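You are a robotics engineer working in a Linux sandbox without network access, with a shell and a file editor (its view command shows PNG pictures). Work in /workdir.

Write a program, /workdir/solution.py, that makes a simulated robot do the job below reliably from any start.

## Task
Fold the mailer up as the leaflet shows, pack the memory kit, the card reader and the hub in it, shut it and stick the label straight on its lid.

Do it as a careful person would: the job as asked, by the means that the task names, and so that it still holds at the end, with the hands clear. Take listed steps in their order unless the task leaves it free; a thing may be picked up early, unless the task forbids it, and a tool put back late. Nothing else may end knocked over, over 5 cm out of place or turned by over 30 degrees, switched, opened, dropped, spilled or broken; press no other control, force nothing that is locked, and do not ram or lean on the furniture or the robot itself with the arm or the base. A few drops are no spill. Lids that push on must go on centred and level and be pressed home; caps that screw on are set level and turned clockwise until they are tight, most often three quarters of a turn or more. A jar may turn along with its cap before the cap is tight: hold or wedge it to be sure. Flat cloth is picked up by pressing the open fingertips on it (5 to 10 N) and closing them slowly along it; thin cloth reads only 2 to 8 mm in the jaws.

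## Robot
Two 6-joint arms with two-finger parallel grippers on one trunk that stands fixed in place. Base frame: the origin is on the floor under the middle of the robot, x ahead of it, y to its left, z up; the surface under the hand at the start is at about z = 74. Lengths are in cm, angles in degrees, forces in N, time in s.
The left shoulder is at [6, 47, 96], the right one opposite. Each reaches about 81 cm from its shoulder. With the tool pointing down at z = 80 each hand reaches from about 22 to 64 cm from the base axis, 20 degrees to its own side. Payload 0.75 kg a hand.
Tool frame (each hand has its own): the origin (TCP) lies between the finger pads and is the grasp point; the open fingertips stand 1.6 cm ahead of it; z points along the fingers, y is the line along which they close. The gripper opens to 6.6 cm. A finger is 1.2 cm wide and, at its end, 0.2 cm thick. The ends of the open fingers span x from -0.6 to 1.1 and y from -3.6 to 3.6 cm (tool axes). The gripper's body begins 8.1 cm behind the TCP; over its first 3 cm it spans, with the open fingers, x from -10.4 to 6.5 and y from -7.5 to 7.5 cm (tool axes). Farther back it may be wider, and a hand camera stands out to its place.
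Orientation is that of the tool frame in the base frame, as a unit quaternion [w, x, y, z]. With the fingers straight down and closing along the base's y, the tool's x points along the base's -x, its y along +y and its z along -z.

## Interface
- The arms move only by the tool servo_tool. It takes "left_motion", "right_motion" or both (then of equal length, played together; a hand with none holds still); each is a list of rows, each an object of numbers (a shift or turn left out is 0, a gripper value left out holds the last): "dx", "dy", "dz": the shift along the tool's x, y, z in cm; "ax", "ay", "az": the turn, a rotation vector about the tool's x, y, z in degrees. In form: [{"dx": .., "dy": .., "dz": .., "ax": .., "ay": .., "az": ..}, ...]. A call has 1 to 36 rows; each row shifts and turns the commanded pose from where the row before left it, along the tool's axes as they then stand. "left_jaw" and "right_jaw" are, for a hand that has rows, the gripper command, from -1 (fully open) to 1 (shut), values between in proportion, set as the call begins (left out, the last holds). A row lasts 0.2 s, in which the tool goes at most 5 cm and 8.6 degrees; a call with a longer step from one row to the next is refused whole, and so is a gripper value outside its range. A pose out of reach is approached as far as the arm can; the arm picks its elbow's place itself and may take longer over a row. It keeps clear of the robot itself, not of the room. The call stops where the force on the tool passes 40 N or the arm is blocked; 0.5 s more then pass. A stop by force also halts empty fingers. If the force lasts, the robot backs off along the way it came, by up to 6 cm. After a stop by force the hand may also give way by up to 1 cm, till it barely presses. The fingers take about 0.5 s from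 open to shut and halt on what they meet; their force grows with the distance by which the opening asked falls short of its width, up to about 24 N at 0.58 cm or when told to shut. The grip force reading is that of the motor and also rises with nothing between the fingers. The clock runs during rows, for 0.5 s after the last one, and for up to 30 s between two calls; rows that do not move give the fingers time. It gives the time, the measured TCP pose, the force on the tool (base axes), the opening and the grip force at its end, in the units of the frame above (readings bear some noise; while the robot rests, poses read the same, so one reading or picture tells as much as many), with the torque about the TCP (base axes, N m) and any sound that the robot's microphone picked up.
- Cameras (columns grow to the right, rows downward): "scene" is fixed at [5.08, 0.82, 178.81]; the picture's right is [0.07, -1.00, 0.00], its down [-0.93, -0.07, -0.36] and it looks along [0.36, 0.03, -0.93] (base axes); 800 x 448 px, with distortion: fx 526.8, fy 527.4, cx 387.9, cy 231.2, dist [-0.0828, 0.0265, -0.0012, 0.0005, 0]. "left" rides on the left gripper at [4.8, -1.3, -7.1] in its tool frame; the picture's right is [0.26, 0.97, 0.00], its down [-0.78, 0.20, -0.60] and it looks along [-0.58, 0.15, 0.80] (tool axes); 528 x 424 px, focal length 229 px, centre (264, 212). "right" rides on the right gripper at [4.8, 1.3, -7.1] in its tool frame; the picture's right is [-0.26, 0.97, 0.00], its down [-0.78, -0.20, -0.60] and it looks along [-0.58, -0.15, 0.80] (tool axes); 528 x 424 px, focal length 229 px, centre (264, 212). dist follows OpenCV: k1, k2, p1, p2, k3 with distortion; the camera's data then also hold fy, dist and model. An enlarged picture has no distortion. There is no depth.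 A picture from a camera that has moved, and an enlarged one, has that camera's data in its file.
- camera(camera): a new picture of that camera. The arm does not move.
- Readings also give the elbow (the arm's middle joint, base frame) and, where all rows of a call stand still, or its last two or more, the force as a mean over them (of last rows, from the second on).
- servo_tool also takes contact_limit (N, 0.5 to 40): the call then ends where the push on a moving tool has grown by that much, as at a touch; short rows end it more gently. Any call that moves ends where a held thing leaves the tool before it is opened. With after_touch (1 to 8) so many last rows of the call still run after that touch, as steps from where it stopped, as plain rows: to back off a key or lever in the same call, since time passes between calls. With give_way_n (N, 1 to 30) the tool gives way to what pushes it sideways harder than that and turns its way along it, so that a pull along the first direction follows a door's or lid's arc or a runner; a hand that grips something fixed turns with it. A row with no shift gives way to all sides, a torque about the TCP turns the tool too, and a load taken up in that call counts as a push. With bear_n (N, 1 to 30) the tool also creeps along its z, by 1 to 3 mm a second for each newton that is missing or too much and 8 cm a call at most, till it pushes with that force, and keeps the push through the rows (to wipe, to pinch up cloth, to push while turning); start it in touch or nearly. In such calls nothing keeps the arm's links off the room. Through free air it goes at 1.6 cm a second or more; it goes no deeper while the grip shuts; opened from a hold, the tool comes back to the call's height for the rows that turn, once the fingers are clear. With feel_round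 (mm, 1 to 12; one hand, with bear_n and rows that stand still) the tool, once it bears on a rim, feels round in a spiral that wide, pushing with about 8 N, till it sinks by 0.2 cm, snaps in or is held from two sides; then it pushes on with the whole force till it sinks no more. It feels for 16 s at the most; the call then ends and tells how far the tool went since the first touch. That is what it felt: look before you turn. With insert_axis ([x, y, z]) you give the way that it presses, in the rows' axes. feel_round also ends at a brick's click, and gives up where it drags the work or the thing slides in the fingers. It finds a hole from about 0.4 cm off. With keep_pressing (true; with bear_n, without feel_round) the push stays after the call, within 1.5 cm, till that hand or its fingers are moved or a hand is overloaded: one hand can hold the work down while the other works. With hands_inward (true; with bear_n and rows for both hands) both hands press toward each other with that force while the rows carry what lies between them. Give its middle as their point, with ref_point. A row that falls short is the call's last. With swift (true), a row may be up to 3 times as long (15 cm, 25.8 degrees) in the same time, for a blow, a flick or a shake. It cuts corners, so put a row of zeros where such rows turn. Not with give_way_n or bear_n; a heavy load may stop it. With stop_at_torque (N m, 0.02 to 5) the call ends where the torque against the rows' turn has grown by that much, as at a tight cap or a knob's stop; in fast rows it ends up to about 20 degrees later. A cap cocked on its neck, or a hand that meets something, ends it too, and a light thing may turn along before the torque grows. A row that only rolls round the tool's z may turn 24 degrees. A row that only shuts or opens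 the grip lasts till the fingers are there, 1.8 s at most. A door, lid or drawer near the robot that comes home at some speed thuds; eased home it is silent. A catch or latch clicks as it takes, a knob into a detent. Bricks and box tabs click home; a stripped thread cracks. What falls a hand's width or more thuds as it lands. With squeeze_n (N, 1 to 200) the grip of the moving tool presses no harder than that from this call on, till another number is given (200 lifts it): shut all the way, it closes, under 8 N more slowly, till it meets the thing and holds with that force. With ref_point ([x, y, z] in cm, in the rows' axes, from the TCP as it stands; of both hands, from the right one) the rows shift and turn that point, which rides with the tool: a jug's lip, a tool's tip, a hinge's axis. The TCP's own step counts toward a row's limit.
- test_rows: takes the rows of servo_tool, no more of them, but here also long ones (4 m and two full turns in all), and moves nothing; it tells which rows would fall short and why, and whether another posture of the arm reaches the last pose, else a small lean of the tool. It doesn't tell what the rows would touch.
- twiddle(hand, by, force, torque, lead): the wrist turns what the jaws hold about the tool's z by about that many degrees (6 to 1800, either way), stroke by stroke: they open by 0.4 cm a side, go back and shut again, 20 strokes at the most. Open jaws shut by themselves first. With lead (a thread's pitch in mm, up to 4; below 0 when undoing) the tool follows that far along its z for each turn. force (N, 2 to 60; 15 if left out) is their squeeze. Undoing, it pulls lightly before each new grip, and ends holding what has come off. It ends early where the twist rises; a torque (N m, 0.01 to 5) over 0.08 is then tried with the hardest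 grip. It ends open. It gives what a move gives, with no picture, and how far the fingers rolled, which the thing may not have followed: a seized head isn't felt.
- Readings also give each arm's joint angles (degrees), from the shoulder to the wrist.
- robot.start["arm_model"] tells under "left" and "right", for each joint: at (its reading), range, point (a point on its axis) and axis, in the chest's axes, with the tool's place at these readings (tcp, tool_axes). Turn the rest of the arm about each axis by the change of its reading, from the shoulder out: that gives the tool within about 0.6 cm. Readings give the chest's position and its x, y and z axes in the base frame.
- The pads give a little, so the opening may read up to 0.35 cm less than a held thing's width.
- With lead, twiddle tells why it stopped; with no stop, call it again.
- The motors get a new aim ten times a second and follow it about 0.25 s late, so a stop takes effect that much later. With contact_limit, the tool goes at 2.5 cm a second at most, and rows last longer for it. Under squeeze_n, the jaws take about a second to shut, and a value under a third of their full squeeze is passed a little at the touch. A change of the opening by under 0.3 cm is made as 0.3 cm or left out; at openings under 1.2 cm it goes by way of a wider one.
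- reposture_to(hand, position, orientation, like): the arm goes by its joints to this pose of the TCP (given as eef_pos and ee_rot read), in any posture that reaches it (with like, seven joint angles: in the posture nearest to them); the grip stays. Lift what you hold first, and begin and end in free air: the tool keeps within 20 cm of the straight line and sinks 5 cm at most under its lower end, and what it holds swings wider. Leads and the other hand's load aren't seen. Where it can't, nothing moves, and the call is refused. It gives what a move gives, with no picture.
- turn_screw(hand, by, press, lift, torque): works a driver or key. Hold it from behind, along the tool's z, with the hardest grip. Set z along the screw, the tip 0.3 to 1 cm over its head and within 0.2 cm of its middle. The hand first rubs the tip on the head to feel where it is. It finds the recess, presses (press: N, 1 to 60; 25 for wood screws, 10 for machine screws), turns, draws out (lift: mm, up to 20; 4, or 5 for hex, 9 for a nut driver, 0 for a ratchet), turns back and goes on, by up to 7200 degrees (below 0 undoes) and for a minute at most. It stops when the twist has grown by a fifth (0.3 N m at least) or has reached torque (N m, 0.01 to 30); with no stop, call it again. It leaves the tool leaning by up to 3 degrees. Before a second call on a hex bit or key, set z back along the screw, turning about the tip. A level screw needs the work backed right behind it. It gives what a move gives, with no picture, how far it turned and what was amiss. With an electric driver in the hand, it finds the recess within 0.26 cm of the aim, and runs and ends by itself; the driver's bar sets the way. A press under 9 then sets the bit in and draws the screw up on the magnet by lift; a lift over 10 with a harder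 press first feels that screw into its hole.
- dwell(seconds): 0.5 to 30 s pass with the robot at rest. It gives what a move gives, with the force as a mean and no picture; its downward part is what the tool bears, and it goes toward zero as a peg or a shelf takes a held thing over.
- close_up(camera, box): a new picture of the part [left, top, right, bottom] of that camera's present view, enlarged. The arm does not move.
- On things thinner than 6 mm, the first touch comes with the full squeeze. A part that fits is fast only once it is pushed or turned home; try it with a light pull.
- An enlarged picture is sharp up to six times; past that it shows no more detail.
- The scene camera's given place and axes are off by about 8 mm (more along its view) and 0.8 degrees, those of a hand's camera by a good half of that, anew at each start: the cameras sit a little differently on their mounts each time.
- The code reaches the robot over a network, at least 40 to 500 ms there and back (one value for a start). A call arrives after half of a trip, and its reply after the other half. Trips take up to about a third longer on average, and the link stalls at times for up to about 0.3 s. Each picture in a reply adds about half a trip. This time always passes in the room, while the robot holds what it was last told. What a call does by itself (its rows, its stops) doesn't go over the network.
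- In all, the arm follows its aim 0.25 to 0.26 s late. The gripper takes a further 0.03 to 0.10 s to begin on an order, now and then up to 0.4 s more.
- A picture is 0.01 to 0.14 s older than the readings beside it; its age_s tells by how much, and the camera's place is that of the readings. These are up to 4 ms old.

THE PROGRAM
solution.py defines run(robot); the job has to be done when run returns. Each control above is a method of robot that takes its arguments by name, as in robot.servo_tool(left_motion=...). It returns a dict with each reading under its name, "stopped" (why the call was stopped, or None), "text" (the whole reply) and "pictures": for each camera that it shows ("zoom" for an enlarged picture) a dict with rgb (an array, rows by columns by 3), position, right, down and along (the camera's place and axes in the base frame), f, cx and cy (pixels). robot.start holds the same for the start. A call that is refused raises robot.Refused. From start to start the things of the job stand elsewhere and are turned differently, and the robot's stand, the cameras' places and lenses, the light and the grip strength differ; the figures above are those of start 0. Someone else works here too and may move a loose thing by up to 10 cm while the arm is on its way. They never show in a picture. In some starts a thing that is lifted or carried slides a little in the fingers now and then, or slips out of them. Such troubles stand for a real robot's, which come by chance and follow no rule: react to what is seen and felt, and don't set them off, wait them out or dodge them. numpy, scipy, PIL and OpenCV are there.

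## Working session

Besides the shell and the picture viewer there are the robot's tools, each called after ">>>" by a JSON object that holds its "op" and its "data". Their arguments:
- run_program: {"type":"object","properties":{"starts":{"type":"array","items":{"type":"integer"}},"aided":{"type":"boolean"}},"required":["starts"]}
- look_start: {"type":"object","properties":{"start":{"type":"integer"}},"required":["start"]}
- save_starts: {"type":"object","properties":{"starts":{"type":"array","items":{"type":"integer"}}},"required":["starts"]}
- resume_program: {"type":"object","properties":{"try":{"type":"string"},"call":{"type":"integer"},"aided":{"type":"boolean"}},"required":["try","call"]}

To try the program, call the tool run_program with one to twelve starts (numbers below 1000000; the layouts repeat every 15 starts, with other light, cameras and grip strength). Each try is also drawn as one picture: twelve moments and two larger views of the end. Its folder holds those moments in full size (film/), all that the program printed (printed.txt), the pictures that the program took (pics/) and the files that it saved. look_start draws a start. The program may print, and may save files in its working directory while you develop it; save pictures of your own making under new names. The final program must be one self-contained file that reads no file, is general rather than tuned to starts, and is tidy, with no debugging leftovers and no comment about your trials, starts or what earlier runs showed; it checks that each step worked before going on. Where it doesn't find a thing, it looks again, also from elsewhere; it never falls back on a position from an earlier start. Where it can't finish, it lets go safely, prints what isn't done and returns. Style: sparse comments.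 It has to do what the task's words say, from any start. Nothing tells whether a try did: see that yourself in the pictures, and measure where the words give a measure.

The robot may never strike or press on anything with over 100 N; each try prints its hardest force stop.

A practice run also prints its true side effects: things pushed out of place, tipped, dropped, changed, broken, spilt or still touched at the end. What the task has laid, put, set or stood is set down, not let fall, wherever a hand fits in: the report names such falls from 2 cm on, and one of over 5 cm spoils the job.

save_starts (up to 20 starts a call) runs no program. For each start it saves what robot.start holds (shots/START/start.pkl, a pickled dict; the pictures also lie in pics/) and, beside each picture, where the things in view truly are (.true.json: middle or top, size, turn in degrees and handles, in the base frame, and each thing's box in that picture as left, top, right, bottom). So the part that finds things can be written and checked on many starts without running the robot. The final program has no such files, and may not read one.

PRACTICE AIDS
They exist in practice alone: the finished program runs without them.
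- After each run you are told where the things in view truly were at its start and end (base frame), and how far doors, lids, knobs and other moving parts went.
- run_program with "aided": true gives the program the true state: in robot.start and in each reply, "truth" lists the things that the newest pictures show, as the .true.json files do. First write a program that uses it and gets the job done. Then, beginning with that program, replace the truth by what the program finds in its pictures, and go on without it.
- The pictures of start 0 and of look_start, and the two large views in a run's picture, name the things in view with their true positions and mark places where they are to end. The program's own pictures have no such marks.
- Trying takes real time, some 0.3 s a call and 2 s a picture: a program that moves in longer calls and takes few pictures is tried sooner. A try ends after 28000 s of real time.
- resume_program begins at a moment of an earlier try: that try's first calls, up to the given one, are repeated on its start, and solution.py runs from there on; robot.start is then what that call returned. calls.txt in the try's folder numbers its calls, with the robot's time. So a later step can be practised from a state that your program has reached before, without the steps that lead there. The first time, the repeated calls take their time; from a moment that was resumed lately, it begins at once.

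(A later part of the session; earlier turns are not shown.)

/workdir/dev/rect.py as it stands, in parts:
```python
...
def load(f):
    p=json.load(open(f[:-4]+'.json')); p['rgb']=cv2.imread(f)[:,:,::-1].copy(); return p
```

```bash
cd /workdir/dev; cat place.py job_066.py
```

```text
def box_distance(P,box):
    pose,half,top=box; d=np.abs((P[...,:2]-[pose['x'],pose['y']])@Rz(pose['yaw'])[:2,:2])-half
    a,b,c=d[...,0],d[...,1],P[...,2]-top
    return (np.sqrt(np.maximum(a,0)**2+np.maximum(b,0)**2+np.maximum(c,0)**2)+np.minimum(np.maximum(np.maximum(a,b),c),0)).min(-1)
def thin(P,cell): return P[np.unique(np.round(P/cell),axis=0,return_index=True)[1]]
def card_points(st):
    T=panel_frames(st); E=MAILER.edges[::2]; frames=[T[n] for n in PANELS]
    return np.array([frames[int(i)][0]@[u,v,.15]+frames[int(i)][1] for i,u,v in E[:,:3]])
class Rehearsal(Folder):
    """Goes through a step without the robot, to learn how much room and reach it takes."""
    clicks=2
    def __init__(s,st,step):
        s.st=dict(st); s.G=np.eye(3); s.held={}; s.now={h:viewpoint(h) for h in HANDS}; s.poses={h:[(*s.now[h],OPEN)] for h in HANDS}
        s.arm={h:SimpleNamespace(tip=np.array([.32,0,1.6]),force=np.zeros(3),width=OPEN) for h in HANDS}; s.card=card_points(st)
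        for _ in range(3):
            step.move(s,*step.hands)
            if step.done(s.st): break
        P=np.vstack([hand_parts(h,w)@R.T+p for h in HANDS for p,R,w in s.poses[h][::2]]); P=thin(P[P[:,2]<12.5],.7)
        s.hands=P[np.hypot(P[:,0]/1.4,P[:,1])>8]
    def at(s,h,real=False): return s.now[h][0]+s.now[h][1]@s.arm[h].tip,s.now[h][1]
    def play(s,paths,forces,jaw=None,free=False,**kw):
        for h,v in paths.items():
            a=s.arm[h]; a.width=(jaw or {}).get(h,a.width); s.poses[h]+=[(p-R@a.tip,R,a.width) for p,R in v]; s.now[h]=s.poses[h][-1][:2]
    def feel(s,h,p,R): s.land(**{h:(np.r_[p[:2],0],R)})
    def pinch(s,h): return True
    def bear_down(s,h,arc,angle,goal): s.path([goal],**{h:arc})
    def observe(s,*kinds,**expected):
        s.take_views(kinds); s.st.update(expected)
    def hand_view(s,h): return None
    def margin(s,job,xy,yaw):
        """The least clearance or spare reach, in cm, with the mailer at each of the places xy."""
        G=Rz(yaw); c=np.c_[xy,np.zeros(len(xy))][:,None]; hands=s.hands@G.T+c
        out=[job.card_margin(s.card,xy,yaw),box_distance(hands,PLATFORM)+.7]+[box_distance(hands,b)-.6 for b in job.obstacles]
        for h,poses in s.poses.items():
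            p=np.array([q[0] for q in poses])@G.T; z=np.array([q[1][:,2] for q in poses])@G.T
            out.append(job.arm[h].model.spare(p+c+[0,0,TABLE],z).min(-1))
        return np.min(out,0)
PLATFORM=(dict(x=-1,y=0,yaw=0),(20,200),9.3)
PLACES=np.array([(x,y) for x in np.arange(31,42.1) for y in np.arange(-16,20.1)]); TURNS=np.arange(-102,-77,4.)
SIDE={'left':-1,'right':1}
POSE_SD=dict(x=1.,y=1.,yaw=3.)
def outward(h,lean=0,tv=0,roll=0): return ori(90-SIDE[h]*(90+roll),SIDE[h]*lean,tv)
def across(h,lean=0,tv=0): return ori(-90,SIDE[h]*lean,tv)
class Job(Bot):
    def calibrate(s):
        s.frame(dict(x=34,y=4,yaw=-90))
        s.mv(free=True,jaw=dict(left=-1,right=-1),**{h:((SIDE[h]*30,-3,27),outward(h,15,0,45)) for h in HANDS})
        scene=s.scene_view(sd=(.8,.8)); st,score=search_mailer([scene],dict(x=37,y=3,yaw=-90),20,60)
        st,_=fit_mailer([scene],st,dict(x=5,y=5,yaw=10),(10,6,4,3)); log('scene',st,score)
        scene=s.scene_view(np.array([st['x'],st['y'],TABLE])+Rz(st['yaw'])@[0,7,0],48,(.8,.8))
        s.frame(dict(x=35,y=st['y']*.6,yaw=-90)); views={h:[] for h in HANDS}
        for u,v,w,lean,tv,roll in((16,-2,20,5,0,0),(15,-4,14,10,-15,60),(14,-2,11,30,-15,95),(13,4,10,30,0,10),(15,9,13,25,10,-45),(17,9,16,5,-5,-70),(17,2,9,-5,0,-15),(16,-2,14,20,-10,35)):
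            s.mv(free=True,**{h:((SIDE[h]*u,v,w),outward(h,lean,tv,roll)) for h in HANDS})
            for h in HANDS: views[h].append(s.hand_view(h))
        fingers={}
        for h,a in s.arm.items():
            grey=np.percentile([v.im[...,1] for v in views[h]],75,axis=0).astype(np.float32)
            a.fix[6:12],fingers[h]=fit_mount(views[h][0],grey,a.eye,a.width)
        x=np.r_[st['x'],st['y'],st['yaw'],s.arm['left'].fix,s.arm['right'].fix]; x0=np.r_[x[:3],np.zeros(30)]
        sd=np.r_[3,3,3,np.tile(np.r_[.7,.7,.7,3,3,3,MOUNT_SD,.3,.3,.3],2)]
        for wide in(True,False,False):
            data=[]
            for k,h in enumerate(HANDS):
                for v in views[h]:
                    v.pos0,v.R0,v.pivot=s.arm[h].camera(v.q); v.fix[:]=0; v.sd=np.repeat((4,2) if wide else (1,.5),3)
                    _,e=fit_mailer([v],st,{},(40,30,24,16,10,6,4,3) if wide else (16,10,6,4,3))
                    i,p,px,n,sg=e['found'][0]
                    if e['hits']>max(40,.35*e['of']) and e['rms']<1.3: data.append((k,v,p,px,n,sg))
            def residual(x):
                out=[(x-x0)/sd]+[2*fingers[h](x[9+15*k:15+15*k]) for k,h in enumerate(HANDS)]; G=Rz(x[2])
                for k,v,p,px,n,sg in data:
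                    c,R,_=s.arm[HANDS[k]].camera(v.q,x[3+15*k:18+15*k]); out.append(((v.pixel((p@G.T+[x[0],x[1],TABLE]-c)@R)-px)*n).sum(1)/sg/2)
                return np.concatenate(out)
            r=least_squares(residual,x,loss='soft_l1',x_scale=sd,max_nfev=15); x=r.x; st=dict(zip(('x','y','yaw'),x))
            for k,h in enumerate(HANDS): s.arm[h].fix=x[3+15*k:18+15*k].copy()
            log('cal',len(data),'%.2f'%np.median(np.abs(r.fun)),x[:3])
        for a in s.arm.values(): a.chain=a.corrected(a.fix); log(a.name,a.fix)
        s.st=st; s.frame(); _,e=fit_mailer([scene],st,{},(30,20,12,8,5,3)); s.scene_fix=scene.fix; log('scene fix',scene.fix,e['hits'],e['of'])
    def find(s,views,sd=POSE_SD):
        s.st,e=fit_mailer(views,s.st,sd,(16,10,6,4,3)); s.frame(); log('find',{k:round(v,1) for k,v in s.st.items() if k in sd},e['hits'],e['of'])
    def drag(s,goal):
        P={h:((SIDE[h]*13.3,0,.3),outward(h,20)) for h in HANDS}
        s.mv(free=True,jaw=dict(left=1,right=1),**{h:(np.add(p,[0,0,8]),R) for h,(p,R) in P.items()})
        s.land(**P); s.press(left=(0,0,-7),right=(0,0,-7))
        s.st.update(goal); s.frame(); s.mv(step=.8,**P); s.press(left=(0,0,0),right=(0,0,0))
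        s.mv(step=1.5,jaw=dict(left=-1,right=-1),**{h:[(np.add(p,[0,0,3]),R),((SIDE[h]*16,0,12),R)] for h,(p,R) in P.items()})
        s.find([s.hand_view(h) for h in HANDS],dict(x=2,y=2,yaw=5))
    def hold(s,h,p,R,width,force=15):
        s.tip(**{h:0}); s.mv(free=True,jaw={h:1-width/3.3},**{h:(np.add(p,[0,0,9]),R)})
        s.land(**{h:(p,R)}); s.press(**{h:(0,0,-force)})
    def unhold(s,h,to=None):
        s.press(**{h:(0,0,0)}); p,R=s.at(h); s.mv(free=True,**{h:[(p+[0,0,3],R)]+([to] if to else [])})
    def bear_down(s,h,arc,angle,goal):
        force=14; seen=[]
        for _ in range(24):
            a=angle(*s.at(h,True))
            if a>goal: return True
            seen.append(a)
            if len(seen)>6 and a<seen[-4]+.5: return
            force=np.clip(force+np.clip(30-np.linalg.norm(s.r[h+'_force']),-3,3),10,28); p,R,F=arc(a+5)
            if s.mv(rows=4,force={h:np.array(F)*force/np.linalg.norm(F)},**{h:(p,R)}): force-=8
    def lift_front(s,h='left',o='right',push=12):
        sd=SIDE[h]; a0=s.st.get('front',0); H=s.at(o); gap=min(6.4*cs(a0)[1],2); s.tip(**{h:sd*3.3}); u=sd*4.5
        def arc(a):
            c,n=cs(a); F=np.interp(a,[0,25,60],[push,push*.85,0])*np.interp(a0,[2,8],[1,.6]); N=np.interp(a,[a0,a0+8],[0,4.5])
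            edge=on_panel(dict(front=min(a,90)),'front',u,np.interp(a,[25,60],[-11.4,-11.6]),0)-[0,0,np.interp(a,[50,90],[gap+.05,1.2])]
            return edge if a<=90 else on_panel(dict(front=a),'front',u,np.interp(a,[90,130],[-10.6,-11]),0),outward(h,np.interp(a,[30,90],[0,22]),np.interp(a,[0,30],[-7,-2])),(0,F*c+N*n*np.interp(a,[132,145],[1,.6]),-F*n+N*c)
        def holder(a): return (*H,(0,-np.interp(a,[30,60,130],[arc(a0)[2][1]*.7,3,1]),-17))
        p,R,F=arc(a0); s.feel(h,p+[0,-1.6,0],R); s.mv(step=.3,**{h:(p+[0,-.6,0],R)}); s.mv(step=.3,force={h:F,o:holder(0)[2]},**{h:(p,R),o:(None,None)})
        top=28 if a0<4 else 135; s.path(steps(a0,top,3),**{h:arc,o:holder}); ask(s,'lifted','front')
        if top>90:
            s.bear_down(h,arc,lambda p,R:180-np.degrees(np.arcsin(np.clip((p[2]-.3)/5.6,0,1))),160); ask(s,'over','front')
            s.path(steps(168,110,6),**{h:lambda a:(*arc(a)[:2],(0,0,0))})
        p,R=s.at(h); s.mv(free=True,force={h:(0,0,0),o:(0,0,-17)},**{h:[(p+[0,-1.5,2],R),(p+[sd*2,-1.5,5],outward(h,20))],o:(None,None)})
    def front_wall(s,h='left',o='right'):
        sd=SIDE[h]; s.tip(**{h:sd*3.3}); s.mv(free=True,jaw={h:-1},**{h:((sd*8,-10,9),outward(h,10))}); s.hold(o,(-sd*1,5.8,.3),outward(o,38),6.6,17)
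        for _ in range(4):
            s.lift_front(); sync(s,'rest','front')
            if s.st['front']>70: break
        s.unhold(o,((-sd*14,2,14),outward(o,20))); s.mv(free=True,**{h:((sd*15,-2,13),outward(h,20))})
    def lid_tool(s,h,a,lean=0,tv=0): return Rz(-SIDE[h]*np.degrees(np.arctan(.35*max(cs(a)[0],0))))@outward(h,lean,tv)
    def prise_lid(s,h='left',o='right',push=10):
        sd=SIDE[h]; s.tip(**{h:-sd*3.3}); s.mv(free=True,jaw={h:-1},**{h:((sd*12,18,11),s.lid_tool(h,0,10))})
        H=((sd*2,-2,.4),outward(o,25,-8)); s.hold(o,*H,0,16)
        def arc(a):
            c,n=cs(a); N=np.interp(a,[0,14],[0,2.5]); al=min(a/2,14)
            return on_panel(dict(back=al,lid=a-al),'lid',sd*10.2,20.6)-[0,0,.2],s.lid_tool(h,a,0,np.interp(a,[0,30],[8,2])),(-sd*.33*push,-push*c-N*n,-push*n+N*c)
        p,R,F=arc(0); s.feel(h,p+[sd*.5,1.5,0],R); s.mv(step=.3,**{h:(p+[sd*.2,.6,0],R)})
        s.mv(step=.3,force={h:F,o:(sd*2,push*.65,-17)},**{h:(p,R),o:(None,None)})
        s.path(steps(0,48,3),**{h:arc}); ask(s,'prised','lid','back')
        s.mv(free=True,step=1.5,force={h:(0,0,0),o:(0,0,-16)},**{h:(s.at(h)[0]+[sd*1,3.5,.5],None),o:(None,None)})
    def raise_lid(s,h='left',o='right'):
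        sd=SIDE[h]; s.tip(**{h:-sd*3.3}); a0=s.st['lid']+s.st.get('back',0); H=s.at(o); gap=min(9*cs(a0)[1],1.8)
        def arc(a):
            c,n=cs(a); al=s.st.get('back',0)+np.interp(a,[a0,a0+20],[0,8]); N=np.interp(a,[a0,a0+15],[0,3]); F=np.interp(a,[0,50],[4,0])
            p=on_panel(dict(back=al,lid=a-al),'lid',sd*np.interp(a,[60,90],[10.4,8.3]),20.8,0)-[0,0,np.interp(a,[45,65,90],[gap,2,4.3])]
            return p,s.lid_tool(h,a,np.interp(a,[25,85],[0,25]),np.interp(a,[0,30],[8,0])),(-sd*.33*(F+N*n),-F*c-N*n,-F*n+N*c)
        p,R,F=arc(a0); s.land(**{h:(p+[sd*.4,1.3,0],R)}); s.mv(step=.4,force={h:F,o:(0,2,-16)},**{h:(p,R),o:(None,None)})
        s.path(steps(a0,90,3),**{h:arc}); ask(s,'raised','lid','back')
        p,R=s.at(h); s.tip(**{h:0})
        for w in (5,3.5,2,0): s.mv(jaw={h:1-w/3.3},**{h:(p+[0,-w/2-.15,0],R)})
        s.grip(**{h:1}); log('pinch',s.arm[h].width)
    def haul_back(s,h='left',o='right'):
        sd=SIDE[h]
        def at(a,la): return on_panel(dict(back=a,lid=la-a),'lid',sd*8.3,16.6),outward(h,25,90-la)
        def arc(a):
            c,n=cs(a); F=np.interp(a,[120,132],[0,1])
            return *at(a,np.interp(a,[10,55,105,120,135,150],[90,90,64,62,85,105])),(1-F)*np.interp(a,[8,20],[0,5])*np.array([0,-n,c])+F*np.array([0,0,-10])
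        if s.path(steps(8,122,4),**{h:arc}): return
        s.press(**{o:(0,0,0)}); p,R=s.at(o); s.mv(free=True,**{o:[(p+[-sd*1,0,2],R),(p+[-sd*18,0,8],R)]})
        s.path(steps(122,140,3),**{h:arc}); ask(s,'free','back','lid')
        s.bear_down(h,arc,lambda p,R:180-np.degrees(np.arcsin(np.clip((p[2]-.15-4.73*np.hypot(R[0,1],R[1,1]))/6.46,0,1))),160); ask(s,'over','back','lid')
        s.mv(step=1,force={h:(0,0,-12)},**{h:[at(166,la) for la in(100,90,80)]})
        s.path(steps(166,95,5),**{h:lambda a:(*at(a,np.interp(a,[95,130,166],[58,62,80])),(0,0,np.interp(a,[130,166],[0,-12])))})
        s.grip(**{h:-.2}); p,R=s.at(h); s.mv(free=True,**{h:(p+R@[5,0,-8],R)})
    def fold_ear(s,h,wall,top=172):
        sd=SIDE[h]; name='ear'+wall[0].upper()+'LR'[sd>0]; vs=1 if wall=='back' else -1; e0=s.st.get(name,0); s.tip(**{h:0})
        def arc(e,off=0,load=1):
            R,t=panel_frames({**s.st,name:e})[name]
            return R@[sd*12.7,vs*7.9,-.2-off]+t,Rz(-sd*vs*np.interp(e,[60,172],[0,24]))@outward(h,45),R[:,2]*load*np.interp(e,[e0,e0+20],[0,2.5])
        p,R,_=arc(e0,1.6); out=np.array([sd*4.,0,2])
        s.mv(free=True,jaw={h:1},**{h:[(np.r_[sd*18,s.at(h)[0][1],max(s.at(h)[0][2],7)],R),(p+out+[sd*1,0,3],R),(p+out,R),(p,R)]})
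        s.mv(step=.5,**{h:arc(e0)[:2]})
        for a0,a1 in((e0,90),(90,top)): s.path(steps(a0,a1,5),**{h:arc}); ask(s,'ear %d'%a1,name)
        s.path(steps(top,80,8),**{h:lambda e:arc(e,.3,0)}); s.mv(free=True,**{h:(s.at(h)[0]+[sd*7,0,4],None)})
        sync(s,'rest',name,wall)
    def prise_side(s,h,o,push=8):
        sd=SIDE[h]; n='LR'[sd>0]; s.tip(**{h:-sd*3.3}); s.mv(free=True,jaw={h:-1},**{h:((sd*22,0,10),across(h))})
        def arc(a):
            c,k=cs(a); N=np.interp(a,[0,12],[0,3.3]); F=np.interp(a,[0,35,60],[push,push,push*.6])
            return on_panel({'inner'+n:a},'inner'+n,sd*22.3,0)-[0,0,np.interp(a,[0,60],[.2,.4])],across(h,np.interp(a,[0,14],[7,0])),(-sd*(F*c+N*k),0,-F*k+N*c)
        p,R,F=arc(0); s.feel(h,p+[sd*1.4,0,0],R); s.mv(step=.3,**{h:(p+[sd*.4,0,0],R)}); s.mv(step=.3,force={h:F,o:(sd*5,0,-17)},**{h:(p,R),o:(None,None)}); look(s,'touch',h)
        a=45; s.path(steps(0,a,3),**{h:arc})
        while a<64 and s.at(h,True)[0][2]<4.3: s.path(steps(a,a+3,1.5),**{h:arc}); a+=3
        look(s,'side %d %s'%(a,s.at(h,True)[0]),h)
        p,R=s.at(h); s.mv(free=True,step=1.5,force={h:(0,0,0),o:(0,0,-17)},**{h:(p+[sd*3,0,1.5],across(h,10)),o:(None,None)})
        look(s,'rest',h,update=True)
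    def raise_side(s,h,o):
        sd=SIDE[h]; n='LR'[sd>0]; s.tip(**{h:-sd*3.3}); c0=s.st['inner'+n]; c1=10+c0/.56; gap=min(6.2*cs(c0)[1]-.1,1.8)
        def arc(a):
            g={'outer'+n:max(a,0),'top'+n:np.interp(a,[-10,14,40],[0,10,6]),'inner'+n:np.interp(a,[-10,14,40],[c0,c1,c1-5])}; t=sum(g.values())
            edge=on_panel(g,'inner'+n,sd*22.7,0,0)-[0,0,gap]; face=on_panel(g,'inner'+n,sd*(22.7-gap),0,0)
            return edge if t<90 else face,across(h,np.interp(t,[60,100],[8,15])),np.interp(a,[-10,10,30,70],[0,1,.7,.5])*np.array([-sd*4,0,1.5])
        p,R,_=arc(-10); s.land(**{h:(p+[sd*1.3,0,0],R)}); s.mv(step=.5,**{h:(p,R)})
        for a0,a1 in((-10,10),(10,25),(25,70)): s.path(steps(a0,a1,2.5),**{h:arc}); look(s,'outer %d'%a1,h)
        s.path(steps(70,35,6),**{h:lambda a:(arc(a)[0]+[sd*(70-a)/12,0,0],arc(a)[1],(0,0,0))}); s.mv(free=True,**{h:(s.at(h)[0]+[sd*2,0,5],None)}); look(s,'rest',h,update=True)
    def tuck_ears(s,h):
        sd=SIDE[h]; R=outward(h,45); s.tip(**{h:0}); s.mv(free=True,jaw={h:1-4/3.3},**{h:[((sd*16,0,9),R),((sd*13,0,2.7),R)]})
        s.mv(step=.6,force={h:(-sd*3,0,0)},**{h:((sd*7.2,0,2.7),R)}); look(s,'tucked',h); s.mv(step=.6,force={h:(0,0,0)},**{h:((sd*12,0,2.7),R)}); s.mv(free=True,**{h:((sd*17,0,8),R)}); look(s,'rest',h,update=True)
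    def hold_floor(s,o):
        sd=SIDE[o]; s.mv(free=True,**{o:((sd*8,-1,14),across(o))}); s.hold(o,(sd*3,-1,.3),across(o),4,17)
    def brace(s,o):
        sd=SIDE[o]; R=Rz(-sd*8)@outward(o,60); s.tip(**{o:0}); p=np.array([sd*5.8,.4,5.9])
        s.mv(free=True,jaw={o:-1},**{o:[((sd*4,-1,9),None),((sd*8,0,12),None),(p+[0,0,5],R)]}); s.land(**{o:(p,R)})
        s.press(**{o:(0,0,-12)}); look(s,'on ears %s'%s.at(o,True)[0],o)
        for w in steps(6.6,.4,1.3): s.mv(jaw={o:1-w/3.3},force={o:(0,0,-15)},**{o:((*p[:2],np.interp(w,[.4,6.6],[5,5.9])),R)})
        look(s,'brace %.1f %s'%(s.arm[o].width,s.at(o,True)[0]),o); s.mv(rows=3,jaw={o:1-1.6/3.3},force={o:(0,0,-12)},**{o:((*p[:2],5.3),R)}); look(s,'back off %.1f'%s.arm[o].width,o)
    def steady(s,o):
        sd=SIDE[o]; R=outward(o,55); s.tip(**{o:0}); p=np.array([sd*8.2,0,6.6])
        s.mv(free=True,jaw={o:-.5},**{o:[((sd*4,-1,9),None),((sd*8,0,11),None),(p+[0,0,4],R)]}); s.land(**{o:(p,R)}); s.press(**{o:(0,0,-13)}); look(s,'steady',o)
    def roll_side(s,h,o,first):
        sd=SIDE[h]; n='LR'[sd>0]; a0=s.st['outer'+n]; c0=s.st['inner'+n]; c1=10+c0/.56; t0=a0+c0; t1=96+c0+(c1-c0)*.35; t2=104+c1; t3=178+c1
        def shape(t):
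            a=np.interp(t,[t0,t1],[a0,91]); b=np.interp(t,[t0,t1,t2,t3],[0,5,13,87]); lean=np.interp(t,[185,t3,240,270],[35,20,0,4])
            d=np.interp(t,[t1,t2,t3,240],[1.7,1.9,2.8,4.6]); F,c=panel_frames({'outer'+n:a,'top'+n:b,'inner'+n:t-a-b})['inner'+n]; p=F@[sd*(16.5+d),0,0]+c
            edge=F@[sd*22.7,0,0]+c
            if t<80: p[2]=max(p[2],edge[2]-3.3); p[0]=edge[0]-sd*(edge[2]-p[2])*.2
            if t>240: p[2]=shape(240)[0][2]
            N=np.interp(t,[t0,t1,t2,t2+15,225,245],[0,3,22/d,19/d,19/d,0]); T=np.interp(t,[t1,t2],[0,.25])*N
            return p,across(h,lean,np.interp(t,[150,205],[0,-10])),F@[sd*T,0,N]*[np.interp(t,[180,195],[1,0]),1,1],(9.48-sd*p[0])/cs(lean)[0]
        s.unhold(o); s.brace(o) if first else s.steady(o); look(s,'',h,update=True); save(s,'brace'+n)
        p,R,_,_=shape(t0); s.tip(**{h:sd*1.8}); s.mv(free=True,jaw={h:1-3.6/3.3},**{h:[(p+[sd*2.5,0,6],R),(p+[sd*2,0,0],R)]}); s.mv(step=.5,**{h:(p,R)})
        for b0,b1 in((t0,90),(90,t1),(t1,t2),(t2,t2+12)): s.path(steps(b0,b1,3),**{h:shape}); look(s,'roll %d %s'%(b1,s.at(h,True)[0]),h)
        T=np.r_[t2+12,steps(t2+12,218,13),229,240,250,260,270]
        for b0,b1 in zip(T,T[1:]):
            w=shape(b1)[3]; s.tip(**{h:sd*w/2}); s.path(steps(b0,b1,3),jaw={h:1-w/3.3},**{h:shape}); look(s,'roll %d w %.1f %.1f'%(b1,w,s.arm[h].width),h)
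        s.grip(**{h:1}); s.tip(**{h:0}); p=s.at(h)[0]; s.clicks=0
        for lift,push in((.4,10),(.4,14),(.6,16)):
            s.mv(force={h:(0,0,0)},**{h:(p+[0,0,lift],across(h,8+10*lift,-10))}); look(s,'up %.2f'%s.arm[h].width,h)
            s.mv(force={h:(0,0,-push)},**{h:(p+[0,0,-.4],across(h,0,-10))}); look(s,'down %.2f'%s.arm[h].width,h)
            if s.clicks>1: break
        s.mv(force={h:(0,0,0)},**{h:(s.at(h,True)[0],None)}); s.grip(**{h:-.1}); s.mv(free=True,**{h:(s.at(h)[0]+[0,1.2,7],None)}); s.press(**{o:(0,0,0)}); s.mv(free=True,**{o:[(s.at(o)[0]+[0,0,z],None) for z in(1,2,3,7)]})
        s.mv(free=True,jaw=dict(left=-1,right=-1),**{k:((SIDE[k]*16,0,14),outward(k,20)) for k in HANDS}); look(s,'done',h); look(s,'',o,update=True)
    def park(s): s.mv(free=True,jaw=dict(left=-1,right=-1),**{k:((SIDE[k]*17,-2,15),outward(k,20)) for k in HANDS})
    def seat(s,h,force=18,u=8.5,v=0,width=5,lean=55):
        sd=SIDE[h]; R=outward(h,lean); s.tip(**{h:0}); p=np.array([sd*u,v,6.66+.5*cs(lean)[1]])
        s.mv(free=True,jaw={h:1-width/3.3},**{h:(p+[0,0,4],R)}); s.land(**{h:(p,R)}); s.press(**{h:(0,0,-force)})
    def move_box(s,goal,h='left'):
        sd=SIDE[h]; R=outward(h,5); p=np.array([sd*3,-5.45,5.]); s.tip(**{h:0})
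        s.mv(free=True,jaw={h:0},**{h:(p+[0,-1,9],R)}); s.land(**{h:(p,R)}); s.grip(**{h:1}); log('wall',s.arm[h].width)
        s.st.update(goal); s.frame(); s.mv(step=1,**{h:(p,R)}); s.grip(**{h:0}); s.mv(free=True,**{h:(p+[0,0,8],R)})
    def fold_wing(s,h,o):
        sd=SIDE[h]; n='wing'+'LR'[sd>0]; L0=s.st['lid']; s.tip(**{h:0})
        def arc(w,off=0,load=1):
            R,t=panel_frames({**s.st,n:max(w,0),'lid':np.interp(w,[-10,14,50,90,130,175,190],[L0,-10,-14,-30,-52,-68,-76])})[n]
            W=[50,90,130,175]; return R@[sd*13,17.2,-.2-off]+t,Rz(-sd*np.interp(w,W,[0,5,15,20]))@outward(h,np.interp(w,W,[55,50,42,32])),R[:,2]*load*np.interp(w,[-10,14,40],[0,4.5,4])
        p,R,_=arc(-10,2.2); s.mv(free=True,jaw={h:1},**{h:[((sd*20,0,14),R),(p+[sd*6,0,1],R),(p,R)]})
        s.hold(o,(sd*2.5,-.5,.3),outward(o,18,-6),1.5,20); s.mv(step=.5,**{h:arc(-10)[:2]})
        for a0,a1 in((-10,14),(14,50),(50,90),(90,130),(130,175)): s.path(steps(a0,a1,4),**{h:arc}); ask(s,'wing %d'%a1,n,'lid',one=True)
        s.path(steps(175,80,8),**{h:lambda w:arc(w,.5,0)}); s.mv(free=True,**{h:(s.at(h)[0]+[sd*7,-2,2],None)})
        s.unhold(o); s.mv(free=True,**{o:(s.at(o)[0]+[0,-2,7],None)}); s.park(); sync(s,'rest',n,'lid')
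    def fold_flap(s,h='left',o='right',top=114):
        sd=SIDE[h]; L0=s.st['lid']+s.st['back']-90; g={**s.st,'back':90}
        def at(L,tilt): return on_panel({**g,'lid':L,'flap':0},'flap',-sd*1,22.6,.35),outward(h,np.interp(tilt,[20,50],[12,5]),-tilt)
        s.seat(o,15); p,R=at(L0,20); s.tip(**{h:sd*3.3})
        s.mv(free=True,jaw={h:-1},**{h:[((sd*12,0,20),R),(p-R[:,2]*7+[0,-.5,0],R)]}); s.mv(step=1,**{h:(p+[0,-.5,0],R)}); ask(s,'in','flap','lid',one=True)
        for w in(5.2,3.8,2.4,1.2,0): s.tip(**{h:sd*w/2}); s.mv(jaw={h:1-w/3.3},force={h:(0,3,0)},**{h:(p,R)})
        s.grip(**{h:1}); ask(s,'forked %.1f'%s.arm[h].width,'flap','lid',one=True)
        def arc(k,load=1): return *at(L0+k*(-62-L0),20+k*(top-75)),np.array([0,3,-3*k])*load
        for k0,k1 in((0,.5),(.5,1)): s.path(steps(k0,k1,.06),**{h:arc}); ask(s,'flap %.1f'%k1,'flap','lid',one=True)
        s.path(steps(1,.25,.1),**{h:lambda k:arc(k,0)}); s.grip(**{h:0}); p,R=s.at(h); s.mv(free=True,**{h:(p-R[:,2]*9,R)})
        s.unhold(o); s.park(); sync(s,'rest','flap','lid')
    def shut(s,h='left',o='right'):
        sd=SIDE[h]; L0=s.st['lid']+s.st['back']-90; f0=s.st['flap']; s.tip(**{h:-sd*3.3}); bias=np.zeros(3)
        def arc(t):
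            L=np.interp(t,[L0,38,50,70,110],[L0,38,44,49,89]); f=np.interp(t,[L0,0,50,70,79,110],[f0,f0+6,f0+6,112,110,90]); g=dict(back=90,lid=L,flap=f)
            c,n=cs(f); d=np.sqrt(6.6**2-(5.*n)**2)-5.*c; d=np.interp(t,[38,50],[-1.2,d]) if t<=79 else np.interp(t,[79,90,110],[d,5.9,4.6])
            A=on_panel(g,'lid' if d>0 else 'flap',0,22.25-d+.1*np.sign(d),0); B=on_panel(g,'flap',0,27.1,0); B[2]=max(B[2],7.5)
            tilt=np.degrees(np.arcsin(np.clip((B[2]-A[2])/6.6,-1,1))); tilt=np.interp(t,[L0,0,30,46,50],[-15,0,8,8,tilt]) if t<=79 else np.interp(t,[79,110],[tilt,3])
            return A+bias,outward(h,np.interp(t,[20,45],[18,10]),tilt),np.array([0,np.interp(t,[L0,0,38,50,70,110],[0,-2,0,0,2,0]),np.interp(t,[L0,0,38,79,110],[0,-1,-2,-3,-8])])
        s.seat(o,19,8.25,-2,4.2); look(s,'seat',o); p,R,_=arc(L0)
        s.mv(free=True,jaw={h:-1},**{h:[((sd*12,0,20),R),(p-R[:,2]*8+[0,1,0],R)]}); s.mv(step=1,**{h:(p+[0,1,0],R)}); s.mv(step=.5,**{h:(p,R)})
        T=[L0,0,22,38,44,50,57,64,70,79,87,110]; H=s.at(o)
        for t0,t1 in zip(T,T[1:]):
            if t0==87: s.press(**{o:(0,0,0)}); s.mv(free=True,**{o:(H[0]+[-sd*6,0,1],None)}); H=None
            stop=s.path(steps(t0,t1,4 if t1<=38 else 1.5),**{h:arc},**({o:lambda t:(*H,(sd*2,-.7*arc(t)[2][1],-19))} if H else {})); look(s,'shut %d %s'%(t1,bias),o)
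            bias[:]=np.clip(bias-.6*(s.lag(h)+bias),-1,1)
            if stop or abs(tr(s,'mailer')['centre'][0]-s.st['x'])>2.5: return
        s.press(**{h:(0,0,0)}); s.mv(free=True,**{h:(s.at(h)[0]+[0,0,8],None)}); s.park(); look(s,'rest',update=True)
    def take_label(s,label,h='right',pitch=20,turn=-10):
        s.frame(label); s.tip(**{h:0}); R=Rz(turn)@across(h,90-pitch); p=np.array([1.6,-3.1,7.5]); back=R[:,2]*[1,1,0]
        s.mv(free=True,jaw={h:1-2.6/3.3},**{h:[((0,-3,20),across(h,20)),(p-back*3+[0,0,8],R),(p-back*4.5+[0,-1,0],R)]})
        s.mv(step=.5,**{h:(p,R)}); s.hand_view(h); s.mv(rows=3,jaw={h:1-1.3/3.3},**{h:(p,R)}); s.grip(**{h:1}); s.hand_view(h); log('label',s.arm[h].width,s.lag(h))
        for v,z in((0,1),(.5,3),(1,5),(1,8)):
            s.mv(step=.4,**{h:(p+[0,v,z],R)}); s.hand_view(h); log(z,s.lag(h),tr(s,'label'))
        s.frame(); return p,R
```

```bash
cd /workdir/dev; cat ex_066.py e23.py e22.py dry.py plan.py dbg.py lay2.py l.sh lf.sh ls.sh; python -c "
import json
print(json.dumps(json.load(open('/workdir/shots/3/pics/000_scene.true.json')),indent=0)[:3000].replace('\n',' '))"; ls /workdir/shots/3 /workdir/shots/3/pics; ls /workdir/runs | tail -5; ls /workdir/runs/066_start3; du -sh /workdir/runs; df -h /workdir | tail -1
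```

```text
import glob,re
_lf=open('log.txt','w')
def log(*a): print(*a,file=_lf); _lf.flush()
SHORT={'front wall':'front','back wall':'back','lid':'lid','tuck flap':'flap'}
for _s,_n in(('left','L'),('right','R')):
    SHORT.update({_s+' outer wall':'outer'+_n,_s+' wall top':'top'+_n,_s+' inner wall':'inner'+_n,_s+' front ear':'earF'+_n,_s+' back ear':'earB'+_n,_s+' lid wing':'wing'+_n})
class Proxy:
    def __init__(s,robot): s.robot=robot; s.start=robot.start; s.n=0; s.truth=robot.start.get('truth'); s.Refused=robot.Refused; s.ang={}; s.job=None
    def __getattr__(s,name):
        def f(**k):
            r=getattr(s.robot,name)(**k); s.n+=1
            if r.get('pictures'):
                s.truth=r.get('truth') or []; s.new={SHORT.get(t['name'][7:],t['name']):t['now'] for t in s.truth if 'now' in t}; s.ang.update(s.new); s.infer()
            if name=='servo_tool':
                extra=[l for l in r['text'].split('\n') if not re.match(r'(time|left_|right_|chest|left joints|right joints|truth|stops so far)',l)]
                if extra: log('  !!',s.n,r['time'],extra)
            return r
        return f
    def infer(s):
        m=[t for t in s.truth if t['name']=='mailer']; seen={SHORT[t['name'][7:]]:t['centre'] for t in s.truth if 'now' in t and t['name'][7:] in SHORT}
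        miss={PANELS[n][0] for n in seen}; miss|={PANELS[n][0] for n in miss}; miss=sorted(miss-set(seen)-{'floor',None})
        if not m or not miss or m[0]['tilt']>1: return
        m=m[0]; G=Rz(m['yaw']); c=np.array([*m['centre'][:2],m['centre'][2]-.12]); x0=np.array([s.ang.get(k,0.) for k in miss])
        def res(x):
            T=panel_frames({**s.ang,**dict(zip(miss,x))})
            return np.concatenate([G@(T[n][0]@[*(np.min(PANELS[n][3],0)+np.max(PANELS[n][3],0))/2,.15]+T[n][1])+c-p for n,p in seen.items()]+[(x-x0)*.002])
        x=least_squares(res,x0).x; new={k:float(v) for k,v,v0 in zip(miss,x,x0) if abs(v-v0)>2.5}; s.ang.update(new); s.new.update(new)
def save(j,tag):
    d={k:v for k,v in j.__dict__.items() if k not in('robot','arm','r')}
    arms={h:{k:(v.__dict__ if isinstance(v,Chain) else v) for k,v in a.__dict__.items()} for h,a in j.arm.items()}
    pickle.dump((d,arms,j.robot.n,j.robot.ang,{k:v for k,v in j.r.items() if k!='pictures'}),open('state_%s.pkl'%tag,'wb')); log('== saved',tag,'call',j.robot.n,'t',j.r['time'])
def begin(robot,run=None,tag=None):
    robot=Proxy(robot)
    if not run: return Job(robot)
    d,arms,robot.n,robot.ang,r=pickle.load(open(glob.glob('/workdir/runs/%s*/state_%s.pkl'%(run,tag))[0],'rb'))
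    j=Job.__new__(Job); j.__dict__=d; j.robot=robot; j.r=r; j.arm={}
    for h,a in arms.items():
        j.arm[h]=A=Arm.__new__(Arm); A.__dict__=a
        for k in('model','chain'): c=Chain.__new__(Chain); c.__dict__=a[k]; a[k]=c
    return j
def tr(j,name):
    for t in j.robot.truth or []:
        if t['name']==name: return t
def look(j,tag='',cam=None,update=False,size=34,at=(0,0,4)):
    v=j.hand_view(cam) if cam else j.scene_view(j.c+j.G@at,size); m=tr(j,'mailer')
    if update:
        j.st.update(j.robot.ang)
        if m: j.st.update(x=m['centre'][0],y=m['centre'][1],yaw=m['yaw']); j.frame()
    log(tag,'t%.1f'%j.r['time'],m and (m['centre'],m['yaw'],m['tilt']),changed(j,()),'|',*[h[0]+str(j.lag(h).round(1))+' F'+str((j.G.T@j.r[h+'_force']).round(0)) for h in HANDS])
    return j.robot.ang
def ask(j,tag,*names,one=False):
    for n in names[:1] if one else names:
        P=np.mean(PANELS[n][3],0); j.scene_view(j.c+j.G@on_panel(j.robot.ang,n,*P),11)
    m=tr(j,'mailer'); log(tag,'t%.1f'%j.r['time'],m and (m['centre'],m['yaw'],m['tilt']),changed(j,names),'|',*[h[0]+str(j.lag(h).round(1))+' F'+str((j.G.T@j.r[h+'_force']).round(0)) for h in HANDS])
    return j.robot.ang
def sync(j,tag,*names):
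    ask(j,tag,*names); j.st.update(j.robot.ang); m=tr(j,'mailer')
    if m: j.st.update(x=m['centre'][0],y=m['centre'][1],yaw=m['yaw']); j.frame()
_last={}
def changed(j,names):
    out=' '.join('%s=%.0f'%(k,v) for k,v in j.robot.ang.items() if k in names or abs(v-_last.get(k,0))>1.5); _last.update(j.robot.ang); return out
def run(robot):
    j=s=begin(robot,'065','label'); h,o='right','left'; s.st.update(x=32.1,y=3.5,yaw=-91); s.frame()
    R=Rz(-10)@across(h,70); c=np.array([1.,0,6.65]); p=c+[1.6,-3.1,0]
    def see(t): s.hand_view(o); log(t,s.lag(h),s.lag(o),{k:v for k,v in (tr(s,'label') or {}).items() if k in('centre','yaw','tilt','foot_top_z')},tr(s,'mailer') and tr(s,'mailer')['centre'])
    s.mv(step=.5,right=(p+[-.4,0,2.6],R)); see('near')
    s.mv(step=.2,right=(p+[-.3,0,1.6],R)); see('1.6'); s.mv(step=.2,right=(p+[0,0,.6],R)); see('.6')
    Q=outward(o,25); s.tip(left=0); s.mv(free=True,jaw={o:1-3/3.3},left=(c+[-2,1.5,5],Q)); s.land(left=(c+[-2,1.5,0],Q)); s.press(left=(0,0,-8)); see('pinned')
    s.carrying=False; s.mv(rows=5,jaw={h:1-1.3/3.3},right=(p+[0,0,1.1],R)); see('open'); s.hand_view(h)
    s.mv(step=.3,right=(p+[0,0,1.1]-R[:,2]*2,R)); see('out2'); s.hand_view(h); s.mv(step=.5,right=(p+[0,0,1.1]-R[:,2]*6,R)); see('out6'); s.hand_view(h)
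    s.mv(free=True,right=[(p+[8,0,6],R),((18,-2,16),across(h,30))])
    for u,w in((0,2),(0,6.4),(2.2,6.4),(2.2,2),(-2.2,6.4),(-2.2,2)):
        s.mv(step=1,force={o:(0,0,0)},left=(s.at(o)[0]+[0,0,1.5],None)); s.mv(rows=3,jaw={o:1-w/3.3},left=(c+[u,0,1.5],Q)); s.mv(step=.4,force={o:(0,0,-8)},left=(c+[u,0,0],Q)); s.press(left=(0,0,-8))
    see('pressed'); s.unhold(o); s.mv(free=True,jaw={o:-1},left=((-2,0,15),outward(o,10))); see('end'); s.robot.dwell(seconds=10); see('end'); log(tr(s,'label'))
def run(robot):
    j=s=begin(robot,'063','shut')
    p,R=s.take_label(dict(x=32.9,y=-32.3,yaw=-95)); s.carrying=True
    s.mv(free=True,step=2,right=(p+[1.6,0,5],R),left=((-2,0,17),outward('left',15))); s.hand_view('left'); s.hand_view('right'); look(s,'',at=(0,0,9),size=20); log(tr(s,'label'))
    save(s,'label')
# dry run: perfect tracking, reports reach and clearances per source line
import sys,glob
for f in ('base','kin','model','vis','mot','job'): exec(compile(open(f'/workdir/dev/{f}.py').read(),f,'exec'))
from scipy.spatial import cKDTree
def log(*a): pass
look=ask=sync=save=lambda *a,**k:None
ST=pickle.load(open('/workdir/shots/3/start.pkl','rb'))
BOX=dict(front=89,back=89,outerL=90,outerR=90,topL=94,topR=94,innerL=86,innerR=86,earFL=90,earFR=90,earBL=90,earBR=90,lid=-35)
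class Dry(Job):
    def __init__(s,**st):
        s.robot=type('R',(),dict(start=ST)); Bot.__init__(s,s.robot); s.r=dict(ST); s.st.update(st); s.frame(); s.out={}; s.clicks=2
    def play(s,paths,forces,jaw=None,free=False,**kw):
        f=sys._getframe(); 
        while f.f_code.co_filename=='mot' or f.f_code.co_name=='play': f=f.f_back
        o=s.out.setdefault('%s:%d'%(f.f_code.co_name,f.f_lineno),{})
        for h,j in (jaw or {}).items(): s.arm[h].width=(1-j)*3.3
        for i in range(len(next(iter(paths.values())))):
            for h,v in paths.items():
                a=s.arm[h]; p,R=v[i]; q0=a.aim; a.short=0; a.step((s.c+s.G@(p-R@a.tip),s.G@R),forces[h][i]); a.q=a.aim.copy()
                o['short '+h]=min(o.get('short '+h,9),2.2-a.short*10 if a.short>.1 else 9)
                m=np.minimum(a.aim-a.chain.range[:,0],a.chain.range[:,1]-a.aim); k=f'lim {h}{m.argmin()}'; o[k]=min(o.get(k,99),m.min()-3)
                if np.abs(a.aim-q0).max()>25: o['jump '+h]=-np.abs(a.aim-q0).max()
            W={}
            for h,a in s.arm.items():
                p,R=a.pose(); W[h]=np.vstack(list(hand_parts(h,a.width).values()))[::3]@R.T+p
                if h in paths:
                    o['plat '+h]=min(o.get('plat '+h,9),np.hypot(np.maximum(W[h][:,0]-19,0),np.maximum(W[h][:,2]-83.3,0)).min()-1.5)
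            o['hands']=min(o.get('hands',9),cKDTree(W['left']).query(W['right'])[0].min())
    def find(s,*a,**k): pass
    def hand_view(s,*a,**k): pass
    def feel(s,h,p,R): s.land(**{h:(np.r_[p[:2],0],R)})
    def report(s,tag=''):
        bad=[k+' '+' '.join('%s %.1f'%(n,v if n[0]!='s' else (2.2-v)/10) for n,v in o.items() if v<1.5) for k,o in s.out.items() if min(o.values())<1.5]
        print(tag,'; '.join(bad) or 'ok'); s.out={}
# offline pose checks
import sys; sys.path.insert(0,'/workdir/dev')
for f in ('base','kin','model'): exec(open(f'/workdir/dev/{f}.py').read())
from scipy.spatial import cKDTree
ST=pickle.load(open('/workdir/shots/3/start.pkl','rb'))
CH={h:Chain(ST['arm_model'][h],np.array(ST['chest position'])) for h in('left','right')}
def check(ang,c=(36,4),yaw=-90,lim=1.5,**hands):
    # hands: left=(tcp in mailer frame, R, width)
    W={}; s=''
    for h,(p,R,w) in hands.items():
        parts={k:v@R.T+p for k,v in hand_parts(h,w).items()}; W[h]=np.vstack(list(parts.values()))
        G=Rz(yaw); pb=G@p+[*c,74]; q=CH[h].ik((pb,G@R),CH[h].at); e=np.linalg.norm(CH[h].fk(q)[0]-pb)
        s+=f' {h[0]}: q{q.round(0)}'+(f' SHORT {e:.1f}' if e>.05 else '')
        for k,v in parts.items():
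            s+=''.join(f' {k}/{n} {d:.1f}' for n,d in panel_distance(v,ang).items() if d<(lim if k[0]!='f' else .3))
            B=v@G.T+[*c,74]; d=np.maximum(B[:,0]-19,B[:,2]-84).min()
            if d<lim: s+=f' {k}/platform {d:.1f}'
            if k[0]!='f' and v[:,2].min()<3: s+=f' {k}/table {v[:,2].min():.1f}'
    if len(W)>1: s+=' hands %.1f'%cKDTree(W['left']).query(W['right'])[0].min()
    return s
SIDE={'left':-1,'right':1}
def outward(h,lean=0,tv=0,roll=0): return ori(90-SIDE[h]*(90+roll),SIDE[h]*lean,tv)
T=lambda p,R,w=0,y=0:(np.array(p)-R@[.32,y,1.6],R,w)
def across(h,lean=0,tv=0,az=90): return ori(az,SIDE[h]*lean,tv)
import sys
for f in ('base','kin','model','vis'): exec(open(f'/workdir/dev/{f}.py').read())
def draw(v,st,sc=1,shape=None,im=None):
    im=cv2.resize(v.pic['rgb'],None,fx=sc,fy=sc) if im is None else im; i,p,px,n,_=(shape or MAILER).outline(v,st)
    for q in px: cv2.circle(im,tuple(np.int32(((q+.5)*sc-.5)*8)),6,(255,0,255),-1,cv2.LINE_AA,3)
    return im
def show(ims,cols,sc=1):
    h=max(i.shape[0] for i in ims); w=max(i.shape[1] for i in ims)
    ims=[np.pad(i,((0,h-i.shape[0]),(0,w-i.shape[1]),(0,0))) for i in ims]; ims+=[ims[0]*0]*(-len(ims)%cols)
    cv2.imwrite('/tmp/a.png',cv2.resize(np.vstack([np.hstack(ims[i:i+cols]) for i in range(0,len(ims),cols)]),None,fx=sc,fy=sc,interpolation=cv2.INTER_AREA)[...,::-1])
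def runlog(n):
    import glob; return pickle.load(open(glob.glob('/workdir/runs/%s*/log.pkl'%n)[0],'rb'))
import json,glob
LAY={}
for s in range(15):
    LAY[s]={}
    for f in glob.glob(f'/workdir/shots/{s}/pics/*.true.json'):
        d=json.load(open(f))
        for t in (d if isinstance(d,list) else d['things']): LAY[s][t['name']]=t
for s,(x,y,a) in {5:(46.6,47.8,-31),7:(52.3,42.7,-3),9:(49.1,46.3,28),10:(42,23.8,68)}.items(): LAY[s].setdefault('order tray',dict(centre=[x,y,74.4],yaw=a))
d=$(ls -d /workdir/runs/* | sort | tail -1); sed 's/| l.*//; s/t[0-9.]* (\[/([/; s/, 74.1\]/]/; s/np.float64//g; s/(the readings are from.*//' $d/log.txt
d=$(ls -d /workdir/runs/* | sort | tail -1); sed 's/t[0-9.]* (\[/([/; s/np.float64//g; s/(the readings are from.*//' $d/log.txt | cut -c1-170 | grep -v '^ ([^=]*$'
for d in $(ls -d /workdir/runs/* | sort | tail -$1); do echo "## $(basename $d)"; sed 's/| l.*//; s/t[0-9.]* (\[/([/; s/, 74.1\]/]/; s/np.float64//g; s/(the readings are from.*//' $d/log.txt | grep -E "${2:-.}" | cut -c1-${3:-200}; done
{ "time_s": 0.0, "things": [ { "name": "mailer", "centre": [ 35.4, 11.3, 74.1 ], "size": [ 18.6, 10.8, 0.3 ], "yaw": -87.0, "tilt": 0, "foot_top_z": [ 74.0, 74.3 ], "box": [ 324, 237, 391, 288 ] }, { "name": "memory kit", "centre": [ 45.4, 42.0, 75.2 ], "size": [ 14.0, 4.6, 1.6 ], "yaw": 82.0, "tilt": 0, "foot_top_z": [ 74.4, 76.0 ], "box": [ 378, 180, 398, 208 ] }, { "name": "mailer inside", "top": [ 35.8, 11.3, 74.3 ], "size": [ 14.2, 8.1 ], "yaw": -87.0 }, { "name": "card reader", "centre": [ 52.9, 40.9, 75.2 ], "size": [ 11.0, 5.0, 1.6 ], "yaw": 82.0, "tilt": 0, "foot_top_z": [ 74.4, 76.0 ], "box": [ 410, 183, 431, 205 ] }, { "name": "hub", "centre": [ 60.5, 39.9, 75.2 ], "size": [ 12.0, 4.0, 1.6 ], "yaw": 82.0, "tilt": 0, "foot_top_z":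 [ 74.4, 76.0 ], "box": [ 442, 182, 462, 207 ] }, { "name": "label", "centre": [ 32.9, -32.3, 81.5 ], "size": [ 6.0, 8.0, 0.0 ], "yaw": -95.0, "tilt": 0, "foot_top_z": [ 81.4, 81.6 ], "box": [ 317, 367, 387, 405 ] }, { "name": "mailer right outer wall", "centre": [ 35.9, -1.3, 74.1 ], "moves": "turns", "axis": [ -1.0, -0.05, 0.0 ], "pivot": [ 35.8, 2.0, 74.1 ], "now": -0.0, "shut_open": [ 90.0, 0.0 ], "box": [ 330, 282, 397, 309 ] }, { "name": "mailer right wall top", "centre": [ 36.1, -4.8, 74.1 ], "moves": "turns", "axis": [ -1.0, -0.05, 0.0 ], "pivot": [ 36.1, -4.5, 74.1 ], "now": 0.0, "shut_open": [ 90.0, 0.0 ], "box": [ 334, 302, 395, 310 ] }, { "name": "mailer right inner wall", "centre": [ 36.2, -8.4, 74.1 ], "handles": [ [ 36.4, -10.8, 74.1 ] ], "moves": "turns", "axis": [ -1.0, -0.05, 0.0 ], "pivot": [ 36.1, -5.2, 74.1 ], "now": 0.0, "shut_open": [ 90.0, 0.0 ], "box": [ 334, 305, 400, 334 ] }, { "name": "mailer right front ear", "centre": [ 27.4, -0.4, 74.1 ], "handles": [ [ 27.8, -2.2, 74.1 ] ], "moves": "turns", "axis": [ -1.0, -0.05, 0.0 ], "pivot": [ 27.0, 2.0, 74.1 ], "now": -0.0, "shut_open": [ 90.0, 0.0 ], "box": [ 295, 287, 330, 306 ] }, { "name": "mailer right back ear", "centre": [ 44.4, 0.3, 74.1 ], "handles": [ [ 44.1, -1.5, 74.1 ] ], "moves": "turns", "axis": [ -1.0, -0.05, 0.0 ], "pivot": [ 44.5, 2.7, 74.1 ], "now": 0.0, "shut_open": [ 90.0, 0.0 ], "box": [ 391, 279, 426, 297 ] }, { "name": "mailer left inner wall", "centre": [ 34.5, 31.0, 74.1 ], "handles": [ [ 34.4, 33.4, 74.1 ] ], "moves": "turns", "axis": [ 1.0, 0.05, 0.0 ], "pivot": [ 34.6, 27.8, 74.1 ], "now": 0.0, "shut_open": [ 90.0, 0.0 ], "box": [ 324, 211, 371, 226 ] }, { "name": "mailer left wall top", "centre": [ 34.6, 27.5, 74.1 ], "moves": "turns", "axis": [ 1.0, 0.05, 0.0 ], "pivot":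 [ 34.6, 27.1, 74.1 ], "now": 0.0, "shut_open": [ 90.0, 0.0 ], "box": [ 324, 223, 371, 227 ] }, { "name": "order tray", "centre": [ 52.9, 40.9, 74.4 ], "size": [ 17.0, 24.0, 0.8 ], "yaw": 82.0, "tilt": 0, "foot_top_z": [ 74.0, 74.8 ], "box": [ 369, 183, 473, 213 ] }, { "name": "mailer left back ear", "centre": [ 43.3, 23.1, 74.1 ], "handles": [ [ 42.9, 24.9, 74.1 ] ], "moves": "turns", "axis": [ 1.0, 0.05, 0.0 ], "pivot": [ 43.7, 20.7, 74.1 ], 
/workdir/shots/3:
pics
start.pkl

/workdir/shots/3/pics:
000_left.json
000_left.png
000_left.true.json
000_right.json
000_right.png
000_right.true.json
000_scene.json
000_scene.png
000_scene.true.json
062_start3
063_start3
064_start3
065_start3
066_start3
calls.txt
film
film.png
log.txt
pics
printed.txt
solution.py
804M	/workdir/runs
/dev/vda        252G  2.3G   79G   3% /
```

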